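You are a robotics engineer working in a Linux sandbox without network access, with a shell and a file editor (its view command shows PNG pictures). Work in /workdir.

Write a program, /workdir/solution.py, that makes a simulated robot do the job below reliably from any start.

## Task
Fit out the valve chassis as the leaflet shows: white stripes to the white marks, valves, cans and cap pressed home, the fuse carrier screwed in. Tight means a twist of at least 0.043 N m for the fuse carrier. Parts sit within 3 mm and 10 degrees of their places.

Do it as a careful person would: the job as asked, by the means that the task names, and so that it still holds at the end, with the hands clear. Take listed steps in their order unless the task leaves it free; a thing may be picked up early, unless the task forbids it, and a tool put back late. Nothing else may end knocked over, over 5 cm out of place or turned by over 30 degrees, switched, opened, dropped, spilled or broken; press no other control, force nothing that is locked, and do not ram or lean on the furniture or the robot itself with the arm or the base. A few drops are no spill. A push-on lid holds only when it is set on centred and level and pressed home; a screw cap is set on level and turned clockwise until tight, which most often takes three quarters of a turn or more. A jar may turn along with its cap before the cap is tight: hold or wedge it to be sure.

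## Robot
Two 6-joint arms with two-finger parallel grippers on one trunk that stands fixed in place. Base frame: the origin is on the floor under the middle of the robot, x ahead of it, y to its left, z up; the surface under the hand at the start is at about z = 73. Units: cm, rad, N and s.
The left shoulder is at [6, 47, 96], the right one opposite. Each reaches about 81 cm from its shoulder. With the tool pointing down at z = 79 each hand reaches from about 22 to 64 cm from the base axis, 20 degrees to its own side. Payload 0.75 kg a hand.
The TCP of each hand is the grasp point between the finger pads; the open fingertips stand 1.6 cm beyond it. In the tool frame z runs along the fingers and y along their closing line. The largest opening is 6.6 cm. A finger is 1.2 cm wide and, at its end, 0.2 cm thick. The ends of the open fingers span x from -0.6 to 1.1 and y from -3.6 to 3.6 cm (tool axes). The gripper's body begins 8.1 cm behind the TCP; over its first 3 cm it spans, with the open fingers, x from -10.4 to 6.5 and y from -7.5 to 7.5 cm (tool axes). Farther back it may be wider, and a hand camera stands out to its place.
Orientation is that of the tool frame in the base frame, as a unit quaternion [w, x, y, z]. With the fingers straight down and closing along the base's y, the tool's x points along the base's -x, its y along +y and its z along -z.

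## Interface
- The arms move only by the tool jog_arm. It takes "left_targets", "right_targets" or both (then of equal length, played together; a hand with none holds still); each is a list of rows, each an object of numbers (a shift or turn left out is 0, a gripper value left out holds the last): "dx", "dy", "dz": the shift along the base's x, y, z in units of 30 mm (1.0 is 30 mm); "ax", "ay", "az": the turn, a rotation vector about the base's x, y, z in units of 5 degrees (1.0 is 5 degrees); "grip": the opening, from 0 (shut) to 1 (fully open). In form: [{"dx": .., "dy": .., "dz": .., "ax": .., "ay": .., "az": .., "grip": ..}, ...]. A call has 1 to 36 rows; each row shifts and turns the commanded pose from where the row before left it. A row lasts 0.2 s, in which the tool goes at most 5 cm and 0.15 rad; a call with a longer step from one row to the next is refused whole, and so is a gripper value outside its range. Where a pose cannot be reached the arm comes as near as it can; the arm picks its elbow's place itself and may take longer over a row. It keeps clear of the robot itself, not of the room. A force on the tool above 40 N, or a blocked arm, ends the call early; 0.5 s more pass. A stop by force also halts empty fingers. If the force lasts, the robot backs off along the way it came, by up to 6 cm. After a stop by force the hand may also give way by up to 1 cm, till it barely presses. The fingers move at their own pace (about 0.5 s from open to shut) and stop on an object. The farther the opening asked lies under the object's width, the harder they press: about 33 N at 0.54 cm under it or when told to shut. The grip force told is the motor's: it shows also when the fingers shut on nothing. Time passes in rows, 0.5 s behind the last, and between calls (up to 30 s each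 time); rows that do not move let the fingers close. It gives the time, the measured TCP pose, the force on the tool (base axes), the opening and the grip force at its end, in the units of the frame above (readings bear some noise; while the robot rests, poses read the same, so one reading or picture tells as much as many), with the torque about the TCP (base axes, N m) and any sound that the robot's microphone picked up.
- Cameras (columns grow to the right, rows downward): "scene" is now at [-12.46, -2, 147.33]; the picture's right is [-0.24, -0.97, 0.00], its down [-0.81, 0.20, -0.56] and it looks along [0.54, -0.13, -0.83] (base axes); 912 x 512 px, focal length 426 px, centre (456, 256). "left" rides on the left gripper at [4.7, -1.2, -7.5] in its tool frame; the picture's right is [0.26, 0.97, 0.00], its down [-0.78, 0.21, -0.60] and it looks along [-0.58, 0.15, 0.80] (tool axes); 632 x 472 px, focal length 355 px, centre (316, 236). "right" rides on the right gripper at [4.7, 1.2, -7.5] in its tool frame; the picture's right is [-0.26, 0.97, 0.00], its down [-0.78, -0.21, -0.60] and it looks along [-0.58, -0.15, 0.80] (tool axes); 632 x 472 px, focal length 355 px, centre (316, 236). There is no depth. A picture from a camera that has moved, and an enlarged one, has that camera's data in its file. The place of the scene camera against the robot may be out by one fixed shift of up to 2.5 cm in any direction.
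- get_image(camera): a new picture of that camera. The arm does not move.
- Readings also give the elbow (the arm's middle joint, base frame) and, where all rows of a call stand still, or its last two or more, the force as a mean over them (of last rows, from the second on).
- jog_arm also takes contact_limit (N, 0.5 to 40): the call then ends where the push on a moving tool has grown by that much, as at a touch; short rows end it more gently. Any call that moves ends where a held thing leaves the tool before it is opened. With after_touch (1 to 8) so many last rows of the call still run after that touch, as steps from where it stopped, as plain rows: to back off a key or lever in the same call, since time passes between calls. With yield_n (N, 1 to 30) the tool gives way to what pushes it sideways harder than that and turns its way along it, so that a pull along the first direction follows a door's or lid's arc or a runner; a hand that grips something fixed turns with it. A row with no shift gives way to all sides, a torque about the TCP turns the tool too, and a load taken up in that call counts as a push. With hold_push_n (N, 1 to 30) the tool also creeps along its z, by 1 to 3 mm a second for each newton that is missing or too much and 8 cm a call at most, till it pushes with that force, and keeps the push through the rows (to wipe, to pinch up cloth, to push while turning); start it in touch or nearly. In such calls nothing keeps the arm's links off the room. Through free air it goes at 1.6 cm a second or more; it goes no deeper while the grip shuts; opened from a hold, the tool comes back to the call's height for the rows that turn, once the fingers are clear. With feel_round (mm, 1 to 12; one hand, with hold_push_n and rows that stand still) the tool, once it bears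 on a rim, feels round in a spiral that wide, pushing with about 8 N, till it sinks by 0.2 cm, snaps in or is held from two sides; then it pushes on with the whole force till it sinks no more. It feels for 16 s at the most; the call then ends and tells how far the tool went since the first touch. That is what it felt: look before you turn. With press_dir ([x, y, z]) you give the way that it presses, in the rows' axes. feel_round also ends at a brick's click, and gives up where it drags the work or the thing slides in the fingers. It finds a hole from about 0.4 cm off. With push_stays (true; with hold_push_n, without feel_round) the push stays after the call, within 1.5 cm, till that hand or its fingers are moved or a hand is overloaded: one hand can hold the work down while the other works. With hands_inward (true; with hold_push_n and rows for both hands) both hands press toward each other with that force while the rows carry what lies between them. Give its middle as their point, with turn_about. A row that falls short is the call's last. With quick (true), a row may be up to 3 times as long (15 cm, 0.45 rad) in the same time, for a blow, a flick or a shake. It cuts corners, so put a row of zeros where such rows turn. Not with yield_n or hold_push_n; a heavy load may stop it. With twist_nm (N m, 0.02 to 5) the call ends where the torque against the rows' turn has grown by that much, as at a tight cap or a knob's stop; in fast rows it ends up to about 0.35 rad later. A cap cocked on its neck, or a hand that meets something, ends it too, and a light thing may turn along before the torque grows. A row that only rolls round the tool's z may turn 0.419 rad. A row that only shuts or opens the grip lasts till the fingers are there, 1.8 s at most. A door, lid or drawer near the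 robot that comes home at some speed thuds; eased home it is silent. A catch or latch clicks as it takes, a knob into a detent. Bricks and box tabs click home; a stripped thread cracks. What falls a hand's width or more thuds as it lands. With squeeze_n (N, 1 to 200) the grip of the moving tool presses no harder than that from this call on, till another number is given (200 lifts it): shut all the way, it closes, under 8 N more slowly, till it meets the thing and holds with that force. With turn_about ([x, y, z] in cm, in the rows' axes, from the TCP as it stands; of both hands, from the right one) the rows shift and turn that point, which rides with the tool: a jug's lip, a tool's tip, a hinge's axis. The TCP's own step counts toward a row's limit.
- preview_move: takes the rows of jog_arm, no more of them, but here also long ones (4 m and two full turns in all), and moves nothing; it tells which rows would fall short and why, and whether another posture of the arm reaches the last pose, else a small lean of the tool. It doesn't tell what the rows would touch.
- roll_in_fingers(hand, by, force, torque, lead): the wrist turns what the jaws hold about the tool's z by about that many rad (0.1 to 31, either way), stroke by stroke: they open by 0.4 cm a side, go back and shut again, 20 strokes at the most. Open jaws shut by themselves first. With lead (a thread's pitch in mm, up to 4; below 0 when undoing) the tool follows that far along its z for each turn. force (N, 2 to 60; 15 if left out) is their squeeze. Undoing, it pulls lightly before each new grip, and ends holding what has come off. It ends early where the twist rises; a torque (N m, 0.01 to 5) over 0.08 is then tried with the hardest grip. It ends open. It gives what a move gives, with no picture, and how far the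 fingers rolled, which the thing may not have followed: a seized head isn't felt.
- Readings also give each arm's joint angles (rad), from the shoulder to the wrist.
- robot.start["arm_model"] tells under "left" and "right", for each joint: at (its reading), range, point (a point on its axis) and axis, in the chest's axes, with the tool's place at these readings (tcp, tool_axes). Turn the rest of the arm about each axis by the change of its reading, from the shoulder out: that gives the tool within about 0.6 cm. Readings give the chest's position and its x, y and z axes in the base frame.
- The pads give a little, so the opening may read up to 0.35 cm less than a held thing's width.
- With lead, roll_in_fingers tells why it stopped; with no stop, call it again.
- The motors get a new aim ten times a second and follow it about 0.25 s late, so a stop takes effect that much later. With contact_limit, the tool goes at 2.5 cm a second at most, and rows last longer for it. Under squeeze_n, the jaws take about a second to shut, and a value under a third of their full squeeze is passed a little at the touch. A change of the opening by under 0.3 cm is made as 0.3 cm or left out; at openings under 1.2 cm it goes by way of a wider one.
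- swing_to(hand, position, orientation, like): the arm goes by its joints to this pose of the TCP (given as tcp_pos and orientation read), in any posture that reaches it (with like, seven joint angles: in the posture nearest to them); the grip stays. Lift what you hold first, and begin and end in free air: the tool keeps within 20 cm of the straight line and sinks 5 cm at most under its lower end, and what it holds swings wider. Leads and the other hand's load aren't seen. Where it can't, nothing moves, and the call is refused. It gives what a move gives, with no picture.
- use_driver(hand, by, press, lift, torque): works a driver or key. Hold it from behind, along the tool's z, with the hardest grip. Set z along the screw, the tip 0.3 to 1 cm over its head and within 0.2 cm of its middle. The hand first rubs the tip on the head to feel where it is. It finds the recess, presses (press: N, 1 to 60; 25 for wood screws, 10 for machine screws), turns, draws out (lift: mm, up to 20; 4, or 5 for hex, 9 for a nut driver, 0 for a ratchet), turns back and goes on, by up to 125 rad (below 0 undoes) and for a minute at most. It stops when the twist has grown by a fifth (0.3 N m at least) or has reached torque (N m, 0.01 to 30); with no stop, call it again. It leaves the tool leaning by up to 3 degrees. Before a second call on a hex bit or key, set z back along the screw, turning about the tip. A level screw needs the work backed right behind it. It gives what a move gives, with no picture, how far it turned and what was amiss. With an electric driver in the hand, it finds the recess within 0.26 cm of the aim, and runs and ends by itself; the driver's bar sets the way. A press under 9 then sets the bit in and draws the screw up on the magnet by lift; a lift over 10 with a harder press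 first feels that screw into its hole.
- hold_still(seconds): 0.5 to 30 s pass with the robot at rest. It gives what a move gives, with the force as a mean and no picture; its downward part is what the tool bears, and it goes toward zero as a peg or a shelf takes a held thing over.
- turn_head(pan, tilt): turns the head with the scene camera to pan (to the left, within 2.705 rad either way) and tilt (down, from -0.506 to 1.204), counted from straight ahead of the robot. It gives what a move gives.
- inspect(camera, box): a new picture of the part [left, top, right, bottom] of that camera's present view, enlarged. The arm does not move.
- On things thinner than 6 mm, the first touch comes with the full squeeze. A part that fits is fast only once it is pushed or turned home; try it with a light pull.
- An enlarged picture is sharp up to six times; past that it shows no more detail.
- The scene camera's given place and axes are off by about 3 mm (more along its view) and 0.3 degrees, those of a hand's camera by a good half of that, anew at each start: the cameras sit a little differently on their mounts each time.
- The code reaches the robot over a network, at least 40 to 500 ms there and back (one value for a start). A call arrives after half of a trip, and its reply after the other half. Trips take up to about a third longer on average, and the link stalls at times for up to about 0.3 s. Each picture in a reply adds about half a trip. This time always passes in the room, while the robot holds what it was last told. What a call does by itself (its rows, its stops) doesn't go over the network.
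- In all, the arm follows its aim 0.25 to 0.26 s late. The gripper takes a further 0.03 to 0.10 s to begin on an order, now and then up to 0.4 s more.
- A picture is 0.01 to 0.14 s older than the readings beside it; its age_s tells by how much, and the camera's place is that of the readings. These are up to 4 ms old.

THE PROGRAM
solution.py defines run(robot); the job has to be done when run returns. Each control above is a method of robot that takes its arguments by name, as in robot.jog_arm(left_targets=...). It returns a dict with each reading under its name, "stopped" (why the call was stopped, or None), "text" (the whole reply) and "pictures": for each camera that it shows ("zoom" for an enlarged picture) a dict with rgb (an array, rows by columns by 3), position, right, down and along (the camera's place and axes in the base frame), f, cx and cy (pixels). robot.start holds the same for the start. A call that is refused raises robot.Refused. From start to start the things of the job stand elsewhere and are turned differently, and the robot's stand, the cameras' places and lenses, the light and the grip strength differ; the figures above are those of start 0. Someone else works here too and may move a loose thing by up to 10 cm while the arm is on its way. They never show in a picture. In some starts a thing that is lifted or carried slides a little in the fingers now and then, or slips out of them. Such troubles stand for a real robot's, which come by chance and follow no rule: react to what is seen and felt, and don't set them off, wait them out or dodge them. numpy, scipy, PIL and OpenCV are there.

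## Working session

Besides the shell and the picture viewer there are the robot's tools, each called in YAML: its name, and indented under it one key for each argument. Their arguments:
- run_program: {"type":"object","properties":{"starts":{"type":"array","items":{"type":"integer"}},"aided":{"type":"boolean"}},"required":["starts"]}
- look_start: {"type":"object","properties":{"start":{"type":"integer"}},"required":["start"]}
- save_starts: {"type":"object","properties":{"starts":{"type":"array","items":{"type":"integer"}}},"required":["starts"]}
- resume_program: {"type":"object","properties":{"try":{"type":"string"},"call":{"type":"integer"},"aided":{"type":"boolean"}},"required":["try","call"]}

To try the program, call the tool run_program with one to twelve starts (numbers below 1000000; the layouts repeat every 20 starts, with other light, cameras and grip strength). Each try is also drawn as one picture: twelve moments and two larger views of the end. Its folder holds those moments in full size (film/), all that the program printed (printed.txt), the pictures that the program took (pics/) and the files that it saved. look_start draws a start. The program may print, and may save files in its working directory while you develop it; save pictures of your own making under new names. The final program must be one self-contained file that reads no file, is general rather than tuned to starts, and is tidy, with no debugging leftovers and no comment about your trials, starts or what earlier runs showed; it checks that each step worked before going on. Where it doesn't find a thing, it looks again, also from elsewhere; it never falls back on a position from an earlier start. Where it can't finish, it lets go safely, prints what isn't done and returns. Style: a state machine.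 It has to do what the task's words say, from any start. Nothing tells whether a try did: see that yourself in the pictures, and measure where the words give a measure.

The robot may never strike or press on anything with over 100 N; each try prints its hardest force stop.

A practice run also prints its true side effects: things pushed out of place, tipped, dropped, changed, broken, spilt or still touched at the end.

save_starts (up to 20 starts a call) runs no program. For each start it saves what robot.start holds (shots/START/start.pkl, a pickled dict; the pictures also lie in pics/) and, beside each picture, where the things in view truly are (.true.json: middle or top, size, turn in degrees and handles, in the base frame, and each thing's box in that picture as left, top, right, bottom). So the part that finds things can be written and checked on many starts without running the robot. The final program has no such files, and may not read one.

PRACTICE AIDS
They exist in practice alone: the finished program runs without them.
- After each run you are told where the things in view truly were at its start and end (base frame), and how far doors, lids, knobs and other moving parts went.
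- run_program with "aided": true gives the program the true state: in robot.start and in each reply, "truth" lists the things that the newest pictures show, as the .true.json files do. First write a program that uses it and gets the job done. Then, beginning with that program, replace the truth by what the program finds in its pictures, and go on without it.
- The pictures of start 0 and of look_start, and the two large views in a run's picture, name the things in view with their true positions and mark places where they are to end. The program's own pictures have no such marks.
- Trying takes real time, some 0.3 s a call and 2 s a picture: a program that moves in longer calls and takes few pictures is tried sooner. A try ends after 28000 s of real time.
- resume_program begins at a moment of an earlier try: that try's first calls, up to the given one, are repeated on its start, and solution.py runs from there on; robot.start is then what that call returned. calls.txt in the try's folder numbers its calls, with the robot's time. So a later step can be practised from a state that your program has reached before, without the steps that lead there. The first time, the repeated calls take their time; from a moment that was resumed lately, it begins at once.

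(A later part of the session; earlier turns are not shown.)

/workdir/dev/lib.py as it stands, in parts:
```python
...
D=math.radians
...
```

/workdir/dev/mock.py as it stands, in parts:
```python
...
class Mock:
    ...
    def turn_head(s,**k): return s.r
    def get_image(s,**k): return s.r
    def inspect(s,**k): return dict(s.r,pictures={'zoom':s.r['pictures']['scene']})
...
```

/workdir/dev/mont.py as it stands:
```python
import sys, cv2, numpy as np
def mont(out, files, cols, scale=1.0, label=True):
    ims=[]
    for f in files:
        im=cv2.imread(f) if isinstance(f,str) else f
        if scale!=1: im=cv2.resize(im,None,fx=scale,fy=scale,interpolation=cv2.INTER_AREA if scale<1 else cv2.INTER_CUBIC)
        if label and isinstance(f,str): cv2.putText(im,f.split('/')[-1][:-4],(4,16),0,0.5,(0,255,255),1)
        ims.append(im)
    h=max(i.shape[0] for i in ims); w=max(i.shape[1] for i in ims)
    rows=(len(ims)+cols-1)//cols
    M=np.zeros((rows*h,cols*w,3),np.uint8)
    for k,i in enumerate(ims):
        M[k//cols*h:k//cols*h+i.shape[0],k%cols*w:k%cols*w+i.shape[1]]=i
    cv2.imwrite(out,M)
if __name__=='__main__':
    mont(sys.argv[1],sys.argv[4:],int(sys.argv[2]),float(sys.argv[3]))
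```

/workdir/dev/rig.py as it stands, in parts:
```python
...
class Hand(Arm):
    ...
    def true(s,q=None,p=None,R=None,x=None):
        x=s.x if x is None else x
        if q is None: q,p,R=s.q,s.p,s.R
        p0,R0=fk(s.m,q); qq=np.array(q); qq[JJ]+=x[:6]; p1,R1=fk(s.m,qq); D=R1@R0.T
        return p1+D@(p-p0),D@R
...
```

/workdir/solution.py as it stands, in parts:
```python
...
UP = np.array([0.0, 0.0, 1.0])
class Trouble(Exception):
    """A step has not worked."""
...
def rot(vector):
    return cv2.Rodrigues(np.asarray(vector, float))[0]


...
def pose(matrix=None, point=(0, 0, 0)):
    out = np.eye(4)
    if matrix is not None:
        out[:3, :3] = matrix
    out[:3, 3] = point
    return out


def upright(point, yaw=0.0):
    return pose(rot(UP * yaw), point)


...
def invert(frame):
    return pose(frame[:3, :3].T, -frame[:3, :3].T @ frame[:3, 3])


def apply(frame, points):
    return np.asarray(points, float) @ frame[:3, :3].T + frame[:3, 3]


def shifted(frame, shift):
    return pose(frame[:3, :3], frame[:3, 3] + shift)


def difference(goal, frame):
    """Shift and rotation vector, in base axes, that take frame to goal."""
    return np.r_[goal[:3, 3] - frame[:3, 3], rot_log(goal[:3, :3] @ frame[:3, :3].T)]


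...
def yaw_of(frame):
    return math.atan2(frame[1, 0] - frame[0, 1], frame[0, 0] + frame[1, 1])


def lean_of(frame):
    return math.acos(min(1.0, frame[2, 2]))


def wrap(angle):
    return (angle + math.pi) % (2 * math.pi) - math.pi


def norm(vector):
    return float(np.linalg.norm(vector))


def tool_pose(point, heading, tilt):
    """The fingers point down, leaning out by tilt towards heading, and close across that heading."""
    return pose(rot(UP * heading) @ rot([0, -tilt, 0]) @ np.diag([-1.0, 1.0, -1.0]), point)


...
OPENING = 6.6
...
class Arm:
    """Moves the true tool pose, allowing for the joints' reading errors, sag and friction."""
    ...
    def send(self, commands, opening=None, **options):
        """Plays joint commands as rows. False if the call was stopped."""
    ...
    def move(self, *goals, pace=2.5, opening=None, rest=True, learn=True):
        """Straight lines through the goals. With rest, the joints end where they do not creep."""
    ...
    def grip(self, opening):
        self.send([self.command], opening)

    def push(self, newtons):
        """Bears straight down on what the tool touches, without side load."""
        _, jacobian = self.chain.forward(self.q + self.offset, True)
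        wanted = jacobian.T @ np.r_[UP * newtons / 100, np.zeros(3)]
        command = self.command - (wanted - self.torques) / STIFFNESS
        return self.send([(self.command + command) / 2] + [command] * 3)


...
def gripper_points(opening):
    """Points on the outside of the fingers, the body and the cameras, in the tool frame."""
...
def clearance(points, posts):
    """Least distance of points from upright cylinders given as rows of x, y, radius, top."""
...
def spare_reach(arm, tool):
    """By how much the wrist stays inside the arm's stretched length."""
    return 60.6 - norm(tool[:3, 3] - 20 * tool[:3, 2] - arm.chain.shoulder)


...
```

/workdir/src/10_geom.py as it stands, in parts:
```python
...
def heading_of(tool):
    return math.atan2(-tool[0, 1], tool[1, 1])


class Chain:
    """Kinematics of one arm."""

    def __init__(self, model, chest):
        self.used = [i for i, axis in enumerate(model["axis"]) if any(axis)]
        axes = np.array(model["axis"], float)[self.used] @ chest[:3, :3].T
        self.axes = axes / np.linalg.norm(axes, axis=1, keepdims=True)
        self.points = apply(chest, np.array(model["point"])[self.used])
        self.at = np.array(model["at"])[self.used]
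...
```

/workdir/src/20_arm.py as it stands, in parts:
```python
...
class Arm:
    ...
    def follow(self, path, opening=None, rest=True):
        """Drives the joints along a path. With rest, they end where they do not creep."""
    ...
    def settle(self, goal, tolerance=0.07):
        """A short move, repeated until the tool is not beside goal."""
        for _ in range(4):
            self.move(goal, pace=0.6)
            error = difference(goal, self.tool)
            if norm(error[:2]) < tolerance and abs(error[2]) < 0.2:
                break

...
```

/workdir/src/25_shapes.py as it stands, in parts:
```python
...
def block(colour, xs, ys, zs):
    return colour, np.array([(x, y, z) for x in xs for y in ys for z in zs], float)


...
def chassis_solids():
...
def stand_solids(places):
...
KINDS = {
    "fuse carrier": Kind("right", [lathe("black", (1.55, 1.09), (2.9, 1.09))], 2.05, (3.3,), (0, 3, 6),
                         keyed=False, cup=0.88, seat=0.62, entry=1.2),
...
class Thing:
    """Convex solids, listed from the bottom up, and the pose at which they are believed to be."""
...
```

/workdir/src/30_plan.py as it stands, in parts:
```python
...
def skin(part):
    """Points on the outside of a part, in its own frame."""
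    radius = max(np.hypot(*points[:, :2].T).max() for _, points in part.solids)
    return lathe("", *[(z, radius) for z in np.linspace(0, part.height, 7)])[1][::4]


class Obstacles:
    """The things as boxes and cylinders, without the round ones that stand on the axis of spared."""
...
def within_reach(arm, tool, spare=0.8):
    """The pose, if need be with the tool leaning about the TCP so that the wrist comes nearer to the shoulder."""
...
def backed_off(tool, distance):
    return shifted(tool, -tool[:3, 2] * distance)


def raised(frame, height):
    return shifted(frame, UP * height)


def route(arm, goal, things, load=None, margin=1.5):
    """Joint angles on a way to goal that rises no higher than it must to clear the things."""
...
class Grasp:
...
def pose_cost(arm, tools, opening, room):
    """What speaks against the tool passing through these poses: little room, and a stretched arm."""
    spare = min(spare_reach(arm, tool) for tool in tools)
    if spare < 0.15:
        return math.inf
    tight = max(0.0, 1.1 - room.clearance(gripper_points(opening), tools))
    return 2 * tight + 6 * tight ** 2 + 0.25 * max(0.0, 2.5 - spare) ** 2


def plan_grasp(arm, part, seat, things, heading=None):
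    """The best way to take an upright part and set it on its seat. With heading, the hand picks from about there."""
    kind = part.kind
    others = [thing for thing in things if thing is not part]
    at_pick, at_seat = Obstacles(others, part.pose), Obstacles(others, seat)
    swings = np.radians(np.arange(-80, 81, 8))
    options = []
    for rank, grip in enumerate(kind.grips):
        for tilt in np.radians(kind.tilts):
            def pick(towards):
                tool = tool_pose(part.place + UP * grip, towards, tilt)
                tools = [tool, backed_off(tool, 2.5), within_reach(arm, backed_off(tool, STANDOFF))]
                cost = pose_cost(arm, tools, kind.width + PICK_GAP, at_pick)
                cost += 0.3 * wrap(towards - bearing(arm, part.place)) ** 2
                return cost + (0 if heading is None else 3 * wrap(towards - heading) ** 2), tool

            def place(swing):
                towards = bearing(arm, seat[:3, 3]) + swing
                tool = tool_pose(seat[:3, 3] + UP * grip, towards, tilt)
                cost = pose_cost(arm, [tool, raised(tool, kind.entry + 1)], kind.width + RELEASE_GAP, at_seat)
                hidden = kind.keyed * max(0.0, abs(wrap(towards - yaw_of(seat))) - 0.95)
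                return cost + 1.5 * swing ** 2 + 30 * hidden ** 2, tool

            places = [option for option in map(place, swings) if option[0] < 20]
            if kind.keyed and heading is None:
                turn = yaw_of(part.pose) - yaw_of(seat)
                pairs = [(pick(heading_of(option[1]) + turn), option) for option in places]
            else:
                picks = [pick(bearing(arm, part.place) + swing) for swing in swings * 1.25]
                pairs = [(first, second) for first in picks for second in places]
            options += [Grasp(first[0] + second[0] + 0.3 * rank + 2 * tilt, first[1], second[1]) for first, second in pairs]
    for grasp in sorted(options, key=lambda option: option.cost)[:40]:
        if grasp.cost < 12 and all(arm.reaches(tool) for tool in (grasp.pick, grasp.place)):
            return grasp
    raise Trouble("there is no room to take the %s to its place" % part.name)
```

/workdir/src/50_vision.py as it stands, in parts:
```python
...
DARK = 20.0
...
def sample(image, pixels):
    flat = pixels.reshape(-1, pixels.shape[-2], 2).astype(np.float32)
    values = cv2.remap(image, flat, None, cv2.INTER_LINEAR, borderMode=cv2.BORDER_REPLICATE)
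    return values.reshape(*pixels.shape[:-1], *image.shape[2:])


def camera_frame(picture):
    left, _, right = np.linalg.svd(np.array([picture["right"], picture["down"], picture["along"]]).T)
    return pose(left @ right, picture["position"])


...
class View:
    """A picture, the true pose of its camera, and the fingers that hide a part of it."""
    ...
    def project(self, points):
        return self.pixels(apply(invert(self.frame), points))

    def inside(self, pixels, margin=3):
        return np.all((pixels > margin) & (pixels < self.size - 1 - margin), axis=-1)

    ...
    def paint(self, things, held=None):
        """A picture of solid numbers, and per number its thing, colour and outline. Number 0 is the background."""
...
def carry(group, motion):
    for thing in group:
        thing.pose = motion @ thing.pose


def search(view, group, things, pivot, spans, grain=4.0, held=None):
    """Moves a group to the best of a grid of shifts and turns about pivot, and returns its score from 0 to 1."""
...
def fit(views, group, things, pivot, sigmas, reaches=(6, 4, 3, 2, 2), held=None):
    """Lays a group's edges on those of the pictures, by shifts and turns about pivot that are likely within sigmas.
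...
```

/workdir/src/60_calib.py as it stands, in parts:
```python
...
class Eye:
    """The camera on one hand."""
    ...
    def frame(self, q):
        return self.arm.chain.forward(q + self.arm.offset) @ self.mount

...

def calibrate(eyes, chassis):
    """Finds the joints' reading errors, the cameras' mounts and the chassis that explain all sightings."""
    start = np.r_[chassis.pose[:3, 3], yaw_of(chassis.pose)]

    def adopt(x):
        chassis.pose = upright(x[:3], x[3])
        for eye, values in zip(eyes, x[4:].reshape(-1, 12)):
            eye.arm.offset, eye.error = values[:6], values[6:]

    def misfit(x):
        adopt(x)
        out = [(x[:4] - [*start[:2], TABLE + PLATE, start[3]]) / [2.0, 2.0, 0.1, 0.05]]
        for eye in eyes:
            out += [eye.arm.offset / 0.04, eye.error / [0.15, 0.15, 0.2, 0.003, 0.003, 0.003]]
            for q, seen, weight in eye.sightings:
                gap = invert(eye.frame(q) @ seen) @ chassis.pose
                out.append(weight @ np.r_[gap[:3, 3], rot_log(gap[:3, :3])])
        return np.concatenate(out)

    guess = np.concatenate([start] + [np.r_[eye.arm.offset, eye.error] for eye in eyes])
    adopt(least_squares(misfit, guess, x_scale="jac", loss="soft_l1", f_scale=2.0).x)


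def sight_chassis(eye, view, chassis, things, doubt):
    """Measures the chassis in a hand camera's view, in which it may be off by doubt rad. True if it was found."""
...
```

```bash
cd /workdir/src; python3 - <<'E'
s=open('50_vision.py').read()
s+='''def read_stripe(view, part, things, held=None):
    """Turns a part about its axis so that its stripe lies where the picture shows it. True if it shows."""
    numbers, solids = view.paint(things, held)
    own = [number for number, (thing, colour, _) in enumerate(solids) if thing is part and colour == part.solids[0][0]]
    angles = np.radians(np.arange(-180, 180, 2.0))
    outward = np.stack([-np.cos(angles), -np.sin(angles), 0 * angles], axis=1)
    heights = np.linspace(BAND[0] + 0.25, BAND[1] - 0.2, 7)
    points = apply(part.pose, outward[:, None] * (BAND[2] + 0.03) + heights[:, None] * UP)
    pixels = view.project(points)
    towards = apply(invert(part.pose), view.frame[:3, 3])[:2]
    facing = outward[:, :2] @ towards - BAND[2] > 0.2 * norm(towards)
    shown = view.inside(pixels, 0) & facing[:, None]
    shown[shown] = np.isin(numbers[tuple(np.rint(pixels[shown]).astype(int).T[::-1])], own)
    whiteness = np.log(sample(view.rgb, pixels).min(axis=2) + DARK)
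    ridge = whiteness - np.maximum(np.roll(whiteness, 7, axis=0), np.roll(whiteness, -7, axis=0))
    usable = shown & np.roll(shown, 5, axis=0) & np.roll(shown, -5, axis=0)
    # Letters are shorter than the stripe, so they fail at some height.
    strength = np.sort(np.where(usable, ridge, np.inf), axis=1)[:, 0] * 1.0
    strength[usable.sum(axis=1) < 4] = 0.0
    peak = int(strength.argmax())
    if strength[peak] < 0.2:
        return False
    near = np.arange(peak - 6, peak + 7)
    white = whiteness[near % len(angles)][:, usable[peak]].mean(axis=1)
    white = np.maximum(white - (white.max() + max(white[0], white[-1])) / 2, 0)
    part.pose = part.pose @ upright([0, 0, 0], angles[peak] + math.radians(2) * ((near - peak) @ white) / white.sum())
    part.spin_known = True
    return True


'''.replace("[:, 0] * 1.0","[:, 0]")
open('50_vision.py','w').write(s)
s=open('60_calib.py').read()
s=s.replace('''def calibrate(''','''class Head:
    """The scene camera."""

    def __init__(self, robot):
        self.robot = robot
        self.correction = np.eye(4)  # takes its told pose to the true one
        self.pan = self.whole = None

    def turn(self, pan):
        if pan != self.pan:
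            self.robot.turn_head(pan=pan, tilt=0.87)
            self.pan, self.whole = pan, self.robot.get_image(camera="scene")["pictures"]["scene"]

    def view(self, picture):
        return View(picture, self.correction @ camera_frame(picture))

    def zoom(self, middle, half):
        """An enlarged view of a box in the room."""
        whole = self.view(self.whole)
        pixels = whole.project(middle + block("", (-1, 1), (-1, 1), (-1, 1))[1] * half)
        box = np.clip([pixels.min(axis=0), pixels.max(axis=0)], 0, whole.size).astype(int)
        if np.any(box[1] - box[0] < 8):
            raise Trouble("a place is out of the scene camera's view")
        return self.view(self.robot.inspect(camera="scene", box=box.ravel().tolist())["pictures"]["zoom"])


def calibrate(''')
s+='''def viewpoint(arm, target, heading, tilt, distance, lowest):
    """A tool pose from which target shows in the part of the hand camera's picture that the fingers leave free."""
    while True:
        tool = tool_pose(target, heading, tilt)
        tool = shifted(tool, -tool[:3, :3] @ (np.array([-0.33, 0, 0.944]) * distance + [4.7, 0, -7.5]))
        tool[2, 3] = max(tool[2, 3], lowest)
        if spare_reach(arm, tool) > 1.5 or tilt > 0.8:
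            return tool
        tilt, distance = tilt + 0.05, distance - 0.3


'''
open('60_calib.py','w').write(s)
E
cat > 70_world.py <<'E'
# ---------------------------------------------------------------- where everything is

WORK_MIDDLE = np.array([50.0, 0.0, TABLE + 6])
WORK_HALF = np.array([22.0, 44.0, 6.0])
LEAFLET_LEAN = 0.49


class World:
    """All things, kept up to date from the cameras."""

    def __init__(self, robot):
        self.head = Head(robot)
        self.chassis = Thing("chassis", chassis_solids(), carrier=True)
        self.leaflet = Thing("leaflet", [block("white", (0, 0.3), (-21, 21), (0, 30))], carrier=True)
        self.stands = {side: Thing(side + " stand", stand_solids(places), carrier=True) for side, places in STANDS.items()}
        self.parts = [Thing(name, KINDS[name].solids, upright(at), support=self.stands[side])
                      for side, places in STANDS.items() for name, *at in places]
        self.parts.append(Thing("white cap", KINDS["white cap"].solids))
        self.things = []  # those that have been found

    def group(self, carrier):
        return [carrier] + [part for part in self.parts if part.support is carrier]

    def find(self, view, group, starts, spans, grain):
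        """Searches for a group about each of the starts, and fits it at the best. Returns the share of edges met."""
        things = self.things + [thing for thing in group if thing not in self.things]
        results = []
        for start in starts:
            carry(group, start @ invert(group[0].pose))
            pivot = upright(start[:3, 3], yaw_of(start))
            results.append((search(view, group, things, pivot, spans, grain), group[0].pose))
        carry(group, max(results, key=lambda result: result[0])[1] @ invert(group[0].pose))
        turning = spans[5] > 0
        search(view, group, things, upright(group[0].place), [1.5, 1.5, 0, 0, 0, 0.15 * turning], 3.0)
        sigmas = [1, 1, 0.01, 0.001, 0.001, 0.1 if turning else 0.001]
        return fit([view], group, things, upright(group[0].place), sigmas)[0]

    def note_found(self, things):
        self.things += [thing for thing in things if thing not in self.things]

    def find_chassis(self, view):
        """Finds the chassis, or, once it is known, makes the scene camera agree with it."""
        chassis, group = self.chassis, self.group(self.chassis)
        known, believed = chassis in self.things, chassis.pose
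        starts = [believed] if known else [upright([*WORK_MIDDLE[:2], TABLE + PLATE], yaw) for yaw in (-0.5, 0, 0.5)]
        self.find(view, group, starts, [4, 4, 0, 0, 0, 0.04] if known else [14, 14, 0, 0, 0, 0.25], 5.0)
        things = self.things if known else group
        share = fit([view], group, things, chassis.pose, [2, 2, 2, 0.005, 0.005, 0.05], (6, 6, 4, 3, 2, 2))[0]
        if not known:
            believed = upright([*chassis.place[:2], TABLE + PLATE], yaw_of(chassis.pose))
        change = believed @ invert(chassis.pose)
        carry(group, change)
        if share < 0.45:
            raise Trouble("the chassis was not found")
        self.head.correction, view.frame = change @ self.head.correction, change @ view.frame
        self.note_found(group)

    def find_leaflet(self):
        """The leaflet matters only as an obstacle behind the chassis."""
        behind = self.chassis.pose @ pose(rot([0, LEAFLET_LEAN, 0]), [20, 0, -PLATE])
        if self.find(self.head.view(self.head.whole), [self.leaflet], [behind], [14, 14, 0, 0, 0, 0.25], 3.0) < 0.5:
            self.leaflet.pose = shifted(behind, -self.chassis.pose[:3, 0] * 8)
        self.note_found([self.leaflet])

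    def find_stand(self, view, side):
        stand, sign = self.stands[side], 1 if side == "left" else -1
        starts = [upright([WORK_MIDDLE[0], sign * 27, TABLE], yaw) for yaw in (-0.8, 0, 0.8)]
        believed = stand.pose
        if self.find(view, self.group(stand), starts, [20, 15, 0, 0, 0, 0.4], 6.0) < 0.55:
            carry(self.group(stand), believed @ invert(stand.pose))
            raise Trouble("the %s was not found" % stand.name)
        self.note_found(self.group(stand))

    def find_loose(self, view, part):
        """Searches the table for a part that stands on nothing else."""
        starts = [upright([WORK_MIDDLE[0], y, TABLE]) for y in (-30, 0, 30)]
        if self.find(view, [part], starts, [22, 15, 0, 0, 0, 0], 3.0) < 0.4:
            raise Trouble("the %s was not found" % part.name)
        self.note_found([part])

    def survey(self, pan):
        """Finds everything with the scene camera."""
        self.head.turn(pan)
        view = self.head.zoom(WORK_MIDDLE, WORK_HALF)
        self.find_chassis(view)
        self.find_leaflet()
        for side in self.stands:
            self.find_stand(view, side)
        for part in self.parts:
            if part.support is None:
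                self.find_loose(view, part)

    def look_closely(self, view, part):
        """Measures a waiting part, and its stand, in a hand camera's view."""
        group = self.group(part.support) if part.support else [part]
        pivot, turning = upright(part.place), part.support is not None
        search(view, group, self.things, pivot, [1.2, 1.2, 0, 0, 0, 0.05 * turning], 4.0)
        share = fit([view], group, self.things, pivot, [0.5, 0.5, 0.1, 0.003, 0.003, 0.03 if turning else 0.001])[0]
        own = fit([view], [part], self.things, upright(part.place), [0.1, 0.1, 0.02, 0.004, 0.004, 0.001], (4, 3, 2))[0]
        if share < 0.4 or own < 0.35:
            raise Trouble("the %s is not where it was" % part.name)
        for other in group[turning:]:
            if other.kind.keyed and (other is part or not other.spin_known):
                read_stripe(view, other, self.things)

    def look_at_held(self, view, part, tool):
        """Measures how a part sits in the fingers."""
        believed = part.pose
        pivot = part.pose @ upright(apply(invert(part.pose), tool[:3, 3]), heading_of(tool) - yaw_of(part.pose))
        share = fit([view], [part], self.things, pivot, [0.15, 0.15, 0.15, 0.012, 0.02, 0.001], (8, 6, 4, 3, 2, 2), part)[0]
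        steady, part.pose = part.pose, believed
        search(view, [part], self.things, pivot, [0.8, 0.3, 1.5, 0, 0.25, 0], 5.0, part)
        slid = fit([view], [part], self.things, pivot, [0.3, 0.15, 0.3, 0.012, 0.06, 0.001], (8, 6, 4, 3, 2, 2), part)[0]
        if slid < share + 0.08:
            part.pose = steady
        if max(share, slid) < 0.3:
            part.pose = believed
            raise Trouble("the %s does not show in the fingers" % part.name)
        if part.kind.keyed:
            read_stripe(view, part, self.things, part)


E
cat > 80_job.py <<'E'
# ---------------------------------------------------------------- the job

# Calibration views of the chassis for the right arm: aim beside its middle, heading and tilt in degrees, distance.
VIEWS = [(0, -3, 25, 10, 29), (0, 0, 70, 15, 24), (-2, -5, 85, 10, 21), (0, 6, 50, 32, 24), (2, 2, 35, 35, 20),
         (0, -4, -15, 15, 24), (2, -5, 35, -5, 20)]
TOUCH = 3.5  # newtons that show a touch
FIRMEST = 36.0  # newtons of the hardest press
TIGHT = 0.075  # N m to which the fuse carrier is screwed
NUDGES = [(0, 0), (0.15, 0), (-0.15, 0), (0, 0.15), (0, -0.15), (0.3, 0), (-0.3, 0)]  # of the aim, try by try


class Job:
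    """A state machine: each state is a method that returns the next one."""

    def __init__(self, robot):
        self.world = World(robot)
        self.arms = {side: Arm(robot, side) for side in ("right", "left")}
        self.eyes = {side: Eye(arm) for side, arm in self.arms.items()}
        self.parked = set()
        self.steps = list(STEPS)  # those not yet done
        self.setbacks = 0  # in the present step
        self.calibrated = False
        self.arm = self.part = self.seat = self.grasp = None
        self.in_hand = None  # the held part's pose in the tool frame
        self.aim = None  # the tool's pose when the held part is home
        self.misses = 0

    def run(self):
        state = self.survey
        while state:
            try:
                state = state()
            except Trouble as trouble:
                print("Setback: %s." % trouble)
                self.setbacks += 1
                state = self.recover if self.setbacks < 6 else None

    # ------------------------------------------------------------ helpers

    def travel(self, goal, opening=None, margin=1.5):
        things = [thing for thing in self.world.things if self.in_hand is None or thing is not self.part]
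        load = None if self.in_hand is None else apply(self.in_hand, skin(self.part))
        self.parked.discard(self.arm.side)
        self.arm.follow(route(self.arm, goal, things, load, margin), opening)

    def park(self, arm):
        if arm.side in self.parked:
            return
        goal = tool_pose([34, 42 * arm.sign, 98], 0, 0.17)
        if arm is self.arm:
            self.travel(goal, margin=2.5)
        arm.swing(goal)
        self.parked.add(arm.side)

    def work_with(self, side):
        for other in self.arms.values():
            if other.side != side:
                self.park(other)
        self.arm = self.arms[side]

    def look(self):
        view = self.eyes[self.arm.side].look()
        if self.in_hand is not None:
            self.part.pose = self.arm.tool @ self.in_hand
        return view

    def lower(self, goal, floor):
        """Goes down towards goal till the tool touches or is only floor above it. Returns its height above goal."""
        arm = self.arm
        for _ in range(50):
            height = arm.tool[2, 3] - goal[2, 3]
            if height < floor or arm.force[2] > TOUCH or arm.snapped:
                break
            in_between = 2.4 < height < self.part.kind.entry - 1
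            arm.move(raised(goal, height - (0.7 if in_between else 0.25)), pace=0.5, rest=False)
        return height

    def bear_down(self, limit, give):
        """Pushes harder and harder, till it snaps, the force is at limit, or the tool has sunk by give."""
        arm, start = self.arm, self.arm.tool[2, 3]
        for _ in range(16):
            if arm.snapped or arm.force[2] > limit - 1.5 or start - arm.tool[2, 3] > give:
                break
            if not arm.push(min(arm.force[2] + 4.5, limit)):
                break

    def ease(self):
        """Takes the load off the tool."""
        for _ in range(3):
            if norm(self.arm.force) > 5:
                self.arm.push(max(1.5, self.arm.force[2] - 18))

    # ------------------------------------------------------------ states

    def survey(self):
        for arm in self.arms.values():
            self.park(arm)
        self.world.survey((0.0, 0.0, 0.25, -0.25)[self.setbacks % 4])
        return self.choose if self.calibrated else self.calibrate

    def calibrate(self):
        """Looks at the chassis from several sides to learn how each arm's readings err."""
        world = self.world
        for side, eye in self.eyes.items():
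            self.work_with(side)
            mirror = -eye.arm.sign
            for x, y, heading, tilt, distance in VIEWS:
                target = apply(world.chassis.pose, [x, y * mirror, 0])
                heading, tilt = math.radians(heading * mirror), math.radians(tilt)
                self.travel(viewpoint(eye.arm, target, heading, tilt, distance, TABLE + 16), OPENING, margin=2.5)
                doubt = (0.25, 0.12, 0.06)[min(len(eye.sightings), 2)]
                if sight_chassis(eye, eye.look(), world.chassis, world.things, doubt):
                    calibrate(list(self.eyes.values()), world.chassis)
            if len(eye.sightings) < 5:
                raise Trouble("the %s hand's camera did not make out the chassis" % side)
        self.calibrated = True
        return self.survey

    def choose(self):
        """Takes up the next step, with the nearest part of its sort."""
        if not self.steps:
            return self.review
        name, at = self.steps[0]
        world = self.world
        waiting = [part for part in world.parts if part.name == name and part.support is not world.chassis]
        self.part = min(waiting, key=lambda part: part.place[0])
        self.seat = world.chassis.pose @ upright([*at, self.part.kind.seat])
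        self.work_with(self.part.kind.side)
        self.misses = 0
        return self.approach

    def approach(self):
        """Looks at the part from close by, till its stripe is known and the hand is lined up to take it."""
        part, arm, world = self.part, self.arm, self.world
        front = yaw_of(part.pose)
        for swing in (0.0, 0.9, -0.9, 1.5, -1.5, 0.0):
            settled = part.spin_known or not part.kind.keyed
            self.grasp = plan_grasp(arm, part, self.seat, world.things, None if settled else front + swing)
            self.travel(within_reach(arm, backed_off(self.grasp.pick, STANDOFF)), part.kind.width + PICK_GAP)
            before = part.pose
            world.look_closely(self.look(), part)
            change = difference(part.pose, before)
            if settled and norm(change[:3]) < 0.8 and abs(change[5]) < 0.2:
                self.grasp.pick = upright(part.place, change[5] * part.kind.keyed) @ pose(point=-before[:3, 3]) @ self.grasp.pick
                return self.take
        raise Trouble("the stripe of the %s was not found" % part.name)

    def take(self):
        part, arm, pick = self.part, self.arm, self.grasp.pick
        arm.move(within_reach(arm, backed_off(pick, 4.0), 0.4), pace=1.2)
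        arm.move(backed_off(pick, 1.2), pace=0.8)
        arm.settle(pick, 0.1)
        arm.grip(0.0, squeeze_n=200)
        arm.send([arm.command])
        if abs(arm.opening - part.kind.width) > 0.35:
            raise Trouble("the jaws missed the %s" % part.name)
        self.in_hand, part.support = invert(arm.tool) @ part.pose, None
        arm.move(within_reach(arm, raised(arm.tool, 2.3), 0.2), pace=0.5)
        return self.bring

    def bring(self):
        self.aim = self.grasp.place
        self.travel(within_reach(self.arm, raised(self.aim, self.part.kind.entry + 1.6), 0.3))
        return self.align

    def align(self):
        """Measures the held part above its seat and works out where the tool has to go."""
        part, arm = self.part, self.arm
        for _ in range(4):
            self.world.look_at_held(self.look(), part, arm.tool)
            self.in_hand = invert(arm.tool) @ part.pose
            seat = self.seat if part.kind.keyed else upright(self.seat[:3, 3], yaw_of(self.aim @ self.in_hand))
            before, self.aim = self.aim, seat @ invert(self.in_hand)
            change = difference(self.aim, before)
            if norm(change[:3]) < 0.6 and norm(change[3:]) < 0.1:
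                return self.insert
            arm.move(within_reach(arm, raised(self.aim, part.kind.entry + 1.6), 0.3), pace=1.0)
        raise Trouble("the %s does not sit still in the fingers" % part.name)

    def insert(self):
        """Lowers the part till it is all but home; where it lands on a rim, it is lifted and aimed anew."""
        arm, kind = self.arm, self.part.kind
        aim = shifted(self.aim, rot(UP * heading_of(self.aim)) @ [*NUDGES[self.misses], 0])
        arm.snapped = False
        arm.move(raised(aim, kind.entry + 0.9), pace=0.6)
        arm.settle(raised(aim, kind.entry + 0.35))
        screwed = self.part.name == "fuse carrier"
        for _ in range(4):
            height = self.lower(aim, 0.15 if screwed else -0.6)
            if height < 0.55 or screwed:
                break
            self.bear_down(10.0, 0.15)
        if arm.tool[2, 3] - aim[2, 3] < 0.55:
            return self.screw if screwed else self.push_home
        self.misses += 1
        if self.misses == len(NUDGES):
            raise Trouble("the %s does not go in" % self.part.name)
        arm.move(raised(aim, kind.entry + 1.6), pace=0.6)
        return self.align

    def push_home(self):
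        arm = self.arm
        self.bear_down(self.part.kind.hold, 0.4)
        self.ease()
        self.let_go()
        return self.withdraw if arm.snapped else self.press_top

    def let_go(self):
        part = self.part
        self.arm.grip(part.kind.width + RELEASE_GAP)
        part.pose, part.support, self.in_hand = self.seat, self.world.chassis, None

    def press_top(self):
        """Presses on the part's top with the fingertips, where the grip could not pass on enough force."""
        arm, part, kind = self.arm, self.part, self.part.kind
        tips = tool_pose(part.place + UP * (part.height - kind.press_below), heading_of(self.aim), lean_of(self.aim @ np.diag([-1, 1, -1, 1])))
        tips = shifted(tips, -tips[:3, :3] @ [0.8, 0, 1.55])
        arm.move(raised(arm.tool, tips[2, 3] + 1.6 - arm.tool[2, 3]), pace=1.0)
        for _ in range(2):
            arm.move(raised(tips, 1.4), opening=kind.press_opening)
            arm.settle(raised(tips, 0.6), 0.1)
            self.lower(tips, -0.6)
            self.bear_down(FIRMEST, 0.6)
            self.ease()
            if arm.snapped:
                return self.withdraw
        raise Trouble("the %s did not snap home" % part.name)

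    def screw(self):
        """Turns the fuse carrier stroke by stroke with the wrist alone. A light grip slips before the thread suffers."""
        arm = self.arm
        self.let_go()
        middle = raised(self.aim, 0.05)
        roll = np.eye(6)[5] * 0.15
        tight = 0
        for _ in range(14):
            start = middle @ upright([0, 0, 0], -1.2)
            arm.move(within_reach(arm, raised(start, 0.8), 0.1))
            arm.settle(start, 0.1)
            arm.grip(0.0, squeeze_n=10)
            if abs(arm.opening - self.part.kind.width) > 0.35:
                raise Trouble("the jaws missed the fuse carrier")
            turned = arm.send([arm.command + roll * k for k in range(1, 17)], twist_nm=TIGHT)
            tight = 0 if turned else tight + 1
            arm.grip(self.part.kind.width + RELEASE_GAP, squeeze_n=200)
            if tight == 2:
                return self.withdraw
        raise Trouble("the fuse carrier did not come tight")

    def withdraw(self):
        arm, part = self.arm, self.part
        rise = max(1.5, part.place[2] + part.height + 2.6 - arm.tool[2, 3])
        arm.move(within_reach(arm, raised(arm.tool, rise), 0.2), pace=1.2)
        self.steps.pop(0)
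        self.setbacks = 0
        return self.choose

    def recover(self):
        return None

    def review(self):
        for arm in self.arms.values():
            self.park(arm)
        return None


def run(robot):
    Job(robot).run()
E
cat > ../dev/tail.py <<'E'


# ======== dev tail
import pickle, time, traceback
LOG=open('log.txt','a'); REC=[]
def say(*a): print(*a,file=LOG,flush=True)
print_=print
def print(*a,**k): print_(*a,**k) if not k else None; LOG.write(' '.join(map(str,a))+'\n'); LOG.flush()
say=lambda *a:(LOG.write(' '.join(map(str,a))+'\n'),LOG.flush())
def F(x,k='%.2f'): return '['+' '.join(k%v for v in np.ravel(x))+']'
NAMES={'white cap':'white top cap','can':'screening can','capacitor':'plug-in capacitor'}
class Spy:
    def __init__(s,r): s._r=r; s.start=r.start; s.Refused=r.Refused; s.n=0; s.truth=None; s.t=0
    def __getattr__(s,k):
        def f(**kw):
            r=getattr(s._r,k)(**kw); s.n+=1; s.truth=r.get('truth',s.truth); s.t=r.get('time_s',s.t)
            h=[l for l in r['text'].splitlines() if l.startswith('heard')]
            if r.get('stopped') or h: say('    !',s.n,k,r.get('stopped') or '',*h)
            return r
        return f
def truth_of(part):
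    if not SPY.truth: return ''
    c=apply(part.pose,UP*part.height/2); T=[t for t in SPY.truth if t['name']==NAMES.get(part.name,part.name)]
    if not T: return ''
    t=min(T,key=lambda t:norm(t['centre']-c)); g=JOB.world.chassis.place-[52.3,-3,76.42]
    return 'est-true %s yaw %.0f tilt %.1f/%s'%(F(c-g-t['centre']),math.degrees(wrap(yaw_of(part.pose)-math.radians(t['yaw']+90)))*part.kind.keyed,math.degrees(lean_of(part.pose)),t['tilt'])
def hook(cls,name,after=None,before=None):
    f=getattr(cls,name) if cls else globals()[name]
    def g(*a,**k):
        c=before(*a,**k) if before else None
        try: r=f(*a,**k)
        except Trouble: 
            if after and name.startswith('look'): after('TROUBLE',c,*a,**k)
            raise
        if after: after(r,c,*a,**k)
        return r
    g.__name__=name
    setattr(cls,name,g) if cls else globals().__setitem__(name,g)
def st(name):
    def b(j):
        a=j.arm; say('%s %s #%d t=%.0f'%(name,j.part.name if j.part else '',SPY.n,SPY.t),*((F(a.tool[:3,3]),'F',F(a.force,'%.0f'),'op',a.opening) if a else ()))
    hook(Job,name,before=b)
for n in 'survey calibrate approach take align insert push_home press_top screw withdraw recover review stand_up'.split():
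    if hasattr(Job,n): st(n)
SH=[]
hook(None,'fit',lambda r,c,*a,**k:SH.append(round(r[0],2)))
def snap(w): return [(t.name,t.pose,t.support and t.support.name,t.spin_known) for t in w.things]
def rec(tag):
    def b(w,view,part,*a): SH.clear(); return part.pose,snap(w)
    def a(r,c,w,view,part,*x):
        d=difference(part.pose,c[0]); say('  ',tag,r or '',SH,'moved',F(d[:3]),F(np.degrees(d[3:]),'%.1f'),truth_of(part))
        REC.append(dict(tag=tag,n=SPY.n,frame=view.frame,fingers=view.fingers,before=c[1],after=snap(w),part=w.things.index(part),args=x,truth=SPY.truth))
    return a,b
hook(World,'look_closely',*rec('close')); hook(World,'look_at_held',*rec('held'))
hook(World,'find',lambda r,c,w,v,g,*a:say('   find',g[0].name,'%.2f'%r,F(g[0].place),'%.0f'%math.degrees(yaw_of(g[0].pose))))
def deg(t): return 'h%.0f t%.0f'%(math.degrees(heading_of(t)),math.degrees(math.acos(-t[2,2])))
hook(None,'plan_grasp',lambda r,c,arm,part,*a:say('   plan %.2f grip %.1f'%(r.cost,r.pick[2,3]-part.place[2]),deg(r.pick),deg(r.place)))
hook(Arm,'settle',lambda r,c,a,g,*x:say('   settle',SPY.n-c,F(difference(a.tool,g)[:3]),F(a.force,'%.0f')),lambda *a:SPY.n)
hook(Job,'lower',lambda r,c,j,g,*x:say('   lower',SPY.n-c,F(difference(j.arm.tool,g)[:3]),F(j.arm.force,'%.0f')),lambda *a:SPY.n)
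hook(Job,'bear_down',lambda r,c,j,*x:say('   bear',SPY.n-c[0],F(j.arm.tool[:3,3]-c[1]),F(j.arm.force,'%.0f'),j.arm.snapped),lambda j,*a:(SPY.n,j.arm.tool[:3,3]))
hook(Job,'let_go',lambda r,c,j:say('   let_go',F(j.arm.tool[:3,3]-c[1]),'F was',F(c[0],'%.0f'),truth_of(j.part)),lambda j:(j.arm.force,j.arm.tool[:3,3]))
def run(robot):
    global SPY,JOB
    SPY=Spy(robot); JOB=Job(SPY)
    try: JOB.run()
    finally:
        for s,e in JOB.eyes.items(): say(s,len(e.sightings),F(np.degrees(e.arm.offset)),F(e.error[:3]),F(e.arm.lag*1e3,'%.0f'))
        say('END',len(JOB.steps),'left; chassis',F(JOB.world.chassis.place),'calls',SPY.n,'t',SPY.t,'cpu %.0f'%time.process_time())
        pickle.dump(REC,open('rec.pkl','wb'))
E
cat > ../build.sh <<'E'
#!/bin/bash
cd /workdir/src; if [ "$1" = final ]; then cat [0-9]*.py > ../solution.py; else cat [0-9]*.py ../dev/tail.py $1 > ../solution.py; fi
python3 -m py_compile ../solution.py
E
chmod +x ../build.sh; ../build.sh
cat > ../dev/p1.py <<'E'
from lib import *
class R: pass
NAMES={'white top cap':'white cap','screening can':'can','plug-in capacitor':'capacitor'}
def world_of(n):
    r=R(); r.start=pickle.load(open(f'/workdir/shots/{n}/start.pkl','rb')); T={t['name']:t for t in json.load(open(f'/workdir/shots/{n}/pics/000_scene.true.json'))['things']}
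    j=Job(r); w=j.world; w.chassis.pose=upright([52.3,-3,76.42]); w.leaflet.pose=pose(rot([0,.49,0]),[64,-7,73])
    LS={4:(50,20,-90),16:(55.4,18.4,-93),19:(59,19,-90)}
    for side,nm in (('left','valve stand'),('right','small valve stand')):
        x,y,a=(*T[nm]['centre'][:2],T[nm]['yaw']) if nm in T else LS[n]
        carry(w.group(w.stands[side]),upright([x,y,73],D(a+90)))
    for p,s in zip(w.parts,[25,-40,10,45,-15,-30,0,35,0,0,0,0]): p.pose=p.pose@upright([0,0,0],D(s)); p.spin_known=True
    w.parts[-1].pose=upright([*T['white top cap']['centre'][:2],73]); w.things=[w.chassis,w.leaflet,*w.stands.values(),*w.parts]
    return j
def deg(t): return 'h%4.0f'%(math.degrees(heading_of(t)))
if __name__=='__main__':
  for n in map(int,sys.argv[2:]):
    j=world_of(n); w=j.world; t0=time.time(); out=[]
    for name,at in STEPS:
        part=min([p for p in w.parts if p.name==name and p.support is not w.chassis],key=lambda p:p.place[0]); arm=j.arms[part.kind.side]; seat=w.chassis.pose@upright([*at,part.kind.seat]); oth=[t for t in w.things if t is not part]
        try: g=plan_grasp(arm,part,seat,w.things)
        except Trouble as e: print(n,e); continue
        c1=Obstacles(oth,part.pose).clearance(gripper_points(part.kind.width+PICK_GAP),[g.pick]); c2=Obstacles(oth,seat).clearance(gripper_points(part.kind.width+RELEASE_GAP),[g.place])
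        if g.cost>float(sys.argv[1]): print(n,'%-13s %.2f grip %.1f t%2.0f'%(name,g.cost,g.pick[2,3]-part.place[2],np.degrees(math.acos(-g.pick[2,2]))),deg(g.pick),deg(g.place),'clear %.2f %.2f reach %.1f %.1f'%(c1,c2,spare_reach(arm,g.pick),spare_reach(arm,g.place)))
        part.pose,part.support=seat,w.chassis
    print(n,'%.0fs'%(time.time()-t0))
E
cd ../dev; python3 p1.py 0 0 5
```

```text
0 fuse carrier  2.27 grip 3.3 t 6 h  63 h  39 clear 0.68 1.39 reach 6.7 3.2
0 capacitor     1.25 grip 5.8 t25 h  57 h  55 clear 1.05 3.01 reach 7.4 3.2
0 green valve   1.79 grip 5.8 t30 h -12 h -59 clear 1.07 2.92 reach 10.6 1.4
0 black valve   1.54 grip 6.6 t25 h -35 h -22 clear 1.04 1.05 reach 3.6 3.9
0 white cap     0.91 grip 2.2 t25 h -37 h -38 clear 1.22 3.46 reach 10.6 3.5
0 red valve     1.05 grip 5.4 t30 h -24 h -51 clear 1.70 3.57 reach 16.3 3.0
0 red valve     1.15 grip 5.4 t25 h -78 h -40 clear 3.64 2.08 reach 11.5 6.0
0 red valve     0.87 grip 5.4 t25 h -31 h -43 clear 3.73 2.27 reach 9.4 10.6
0 can           1.92 grip 7.4 t35 h   5 h  60 clear 1.89 1.17 reach 24.3 3.3
0 can           1.14 grip 6.0 t25 h  19 h  72 clear 1.72 1.10 reach 18.4 4.3
0 can           0.87 grip 6.0 t25 h  13 h  44 clear 3.71 1.79 reach 14.0 9.7
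0 brown valve   1.08 grip 5.6 t25 h -16 h  47 clear 3.83 2.40 reach 14.2 14.0
0 7s
5 fuse carrier  1.69 grip 3.3 t 3 h  90 h  39 clear 0.79 1.34 reach 12.9 2.2
5 capacitor     1.46 grip 5.8 t25 h  89 h  55 clear 1.05 3.01 reach 10.0 3.2
5 green valve   1.81 grip 5.8 t30 h -10 h -59 clear 1.07 2.92 reach 23.3 1.4
5 black valve   1.54 grip 6.6 t25 h -33 h -22 clear 1.04 1.06 reach 16.4 3.9
5 white cap     0.91 grip 2.2 t25 h -40 h -38 clear 3.42 3.46 reach 24.1 3.5
5 red valve     1.09 grip 5.4 t30 h -22 h -51 clear 1.70 3.57 reach 26.7 3.0
5 red valve     1.05 grip 5.4 t25 h -76 h -40 clear 3.64 2.09 reach 25.4 6.0
5 red valve     0.88 grip 5.4 t25 h -30 h -44 clear 3.73 2.27 reach 21.3 10.6
5 can           1.92 grip 7.4 t35 h  48 h  60 clear 2.19 1.17 reach 31.6 3.3
5 can           1.14 grip 6.0 t25 h  24 h  72 clear 2.02 1.10 reach 23.6 4.4
5 can           0.87 grip 6.0 t25 h  21 h  44 clear 3.35 1.79 reach 17.4 9.7
5 brown valve   0.93 grip 5.6 t25 h  16 h  47 clear 3.94 2.40 reach 25.7 14.1
5 5s
```

```bash
cd /workdir/src; python3 - <<'E'
s=open('30_plan.py').read()
s=s.replace("0.25 * max(0.0, 2.5 - spare) ** 2","0.25 * max(0.0, 2.0 - spare) ** 2")
s=s.replace("""        for tilt in np.radians(kind.tilts):
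""","""        for tilt, dislike in zip(np.radians(kind.tilts), np.linspace(0, 0.6, len(kind.tilts)) + 0.3 * rank):
""").replace("first[0] + second[0] + 0.3 * rank + 2 * tilt,","first[0] + second[0] + dislike,")
open('30_plan.py','w').write(s)
s=open('25_shapes.py').read()
s=s.replace("(0, 3, 6)","(0, 4)")
open('25_shapes.py','w').write(s)
s=open('10_geom.py').read()
s=s.replace('''class Chain:''','''def tilt_of(tool):
    return math.acos(min(1.0, -tool[2, 2]))


class Chain:''')
open('10_geom.py','w').write(s)
s=open('80_job.py').read()
s=s.replace("lean_of(self.aim @ np.diag([-1, 1, -1, 1]))","tilt_of(self.aim)")
s=s.replace("middle = raised(self.aim, 0.05)","middle = within_reach(arm, tool_pose(self.seat[:3, 3] + UP * self.part.kind.grips[0], heading_of(self.aim), 0), 0.15)")
open('80_job.py','w').write(s)
E
../build.sh; cd ../dev; python3 p1.py 1.6 0 1 2 3 4 8 9 13 17 18 | grep -v 's$' | grep -v 'can  .* 7.4 t35'
```

```text
0 fuse carrier  2.33 grip 3.3 t 0 h  53 h  39 clear 0.67 1.29 reach 5.1 1.1
1 fuse carrier  2.58 grip 3.3 t 0 h  94 h  39 clear 0.69 1.29 reach 8.2 1.1
2 fuse carrier  1.81 grip 3.3 t 0 h  88 h  39 clear 0.79 1.29 reach 10.4 1.1
3 fuse carrier  1.63 grip 3.3 t 0 h  66 h  39 clear 0.79 1.29 reach 10.8 1.1
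4 fuse carrier  1.79 grip 3.3 t 0 h  60 h  39 clear 0.75 1.29 reach 16.9 1.1
4 white cap     9.74 grip 2.2 t20 h -34 h -38 clear 0.00 3.48 reach 25.1 1.8
8 fuse carrier  2.10 grip 3.3 t 4 h  65 h  39 clear 0.76 1.35 reach 10.0 2.5
9 fuse carrier  1.99 grip 3.3 t 0 h -58 h  39 clear 0.80 1.29 reach 5.3 1.1
9 capacitor     5.80 grip 6.6 t25 h  89 h  23 clear 0.34 3.40 reach 1.7 3.2
13 fuse carrier  2.20 grip 3.3 t 0 h  74 h  39 clear 0.71 1.29 reach 8.9 1.1
17 fuse carrier  2.76 grip 3.3 t 0 h 101 h  39 clear 0.68 1.29 reach 3.0 1.1
17 capacitor     10.31 grip 6.6 t25 h  73 h  23 clear 0.00 3.40 reach 1.2 3.1
18 fuse carrier  2.14 grip 3.3 t 0 h  95 h  39 clear 0.80 1.29 reach 1.3 1.1
18 capacitor     10.23 grip 6.6 t25 h  65 h  23 clear 0.00 3.40 reach 1.1 3.1
18 can           4.11 grip 7.4 t25 h  18 h  44 clear 0.48 1.93 reach 4.8 9.5
```

run_program:
  starts: [1]
  aided: true

```text
start 1: the program ran to its end; ended at 1080 s after 519 calls; force stops 0; side effects: none; picture: runs/017_start1/film.png
truly, at the start (base frame, cm): fuse carrier middle [53.9, -25.8, 75.3], turned 98.0 degrees; black valve middle [55.8, 16.1, 79.2], turned -105.0 degrees; green valve middle [52.7, 22.1, 78.4], turned -45.0 degrees; plug-in capacitor middle [60.3, -24.9, 78.3], turned -47.0 degrees; white top cap middle [52.2, 29.9, 73.8], turned 100.0 degrees; red valve middle [42.8, 16.2, 77.6], turned -65.0 degrees; red valve middle [46.1, 22.1, 77.6], turned -130.0 degrees; red valve middle [49.3, 16.1, 77.6], turned -80.0 degrees; screening can middle [48.0, -32.6, 77.7], turned 98.0 degrees; screening can middle [54.7, -31.7, 77.7], turned 98.0 degrees; screening can middle [61.3, -30.8, 77.7], turned 98.0 degrees; brown valve middle [47.4, -26.6, 78.1],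 turned -112.0 degrees; valve chassis middle [52.3, -3.0, 76.7], turned -90.0 degrees; valve stand middle [49.4, 19.1, 74.2], turned -90.0 degrees; small valve stand middle [54.3, -28.7, 74.2], turned -82.0 degrees
truly, at the end (base frame, cm): fuse carrier middle [52.1, -9.6, 78.2], turned -168.0 degrees; black valve middle [56.5, 6.8, 81.8], turned -89.0 degrees; green valve middle [56.5, 0.6, 80.9], turned -90.0 degrees; plug-in capacitor middle [56.5, -5.6, 80.8], turned -90.0 degrees; white top cap middle [56.5, 6.8, 87.1], turned 83.0 degrees; red valve middle [48.3, -5.6, 80.1], turned -90.0 degrees; red valve middle [48.3, 0.6, 80.1], turned -91.0 degrees; red valve middle [48.3, 6.8, 80.1], turned -90.0 degrees; screening can middle [48.3, 6.8, 80.3], turned 118.0 degrees; screening can middle [48.3, 0.6, 80.3], turned 162.0 degrees; screening can middle [48.3, -5.6, 80.3], turned 123.0 degrees; brown valve middle [48.3, -12.2, 80.6], turned -90.0 degrees; scrap tray middle [51.8, 49.0, 74.2], turned -90.0 degrees; new winding middle [47.8, 61.0, 74.7], turned 90.0 degrees; small valve stand middle [54.2, -28.8, 74.2], turned -82.0 degrees; valve stand middle [49.5, 19.1, 74.2], turned -91.0 degrees
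```

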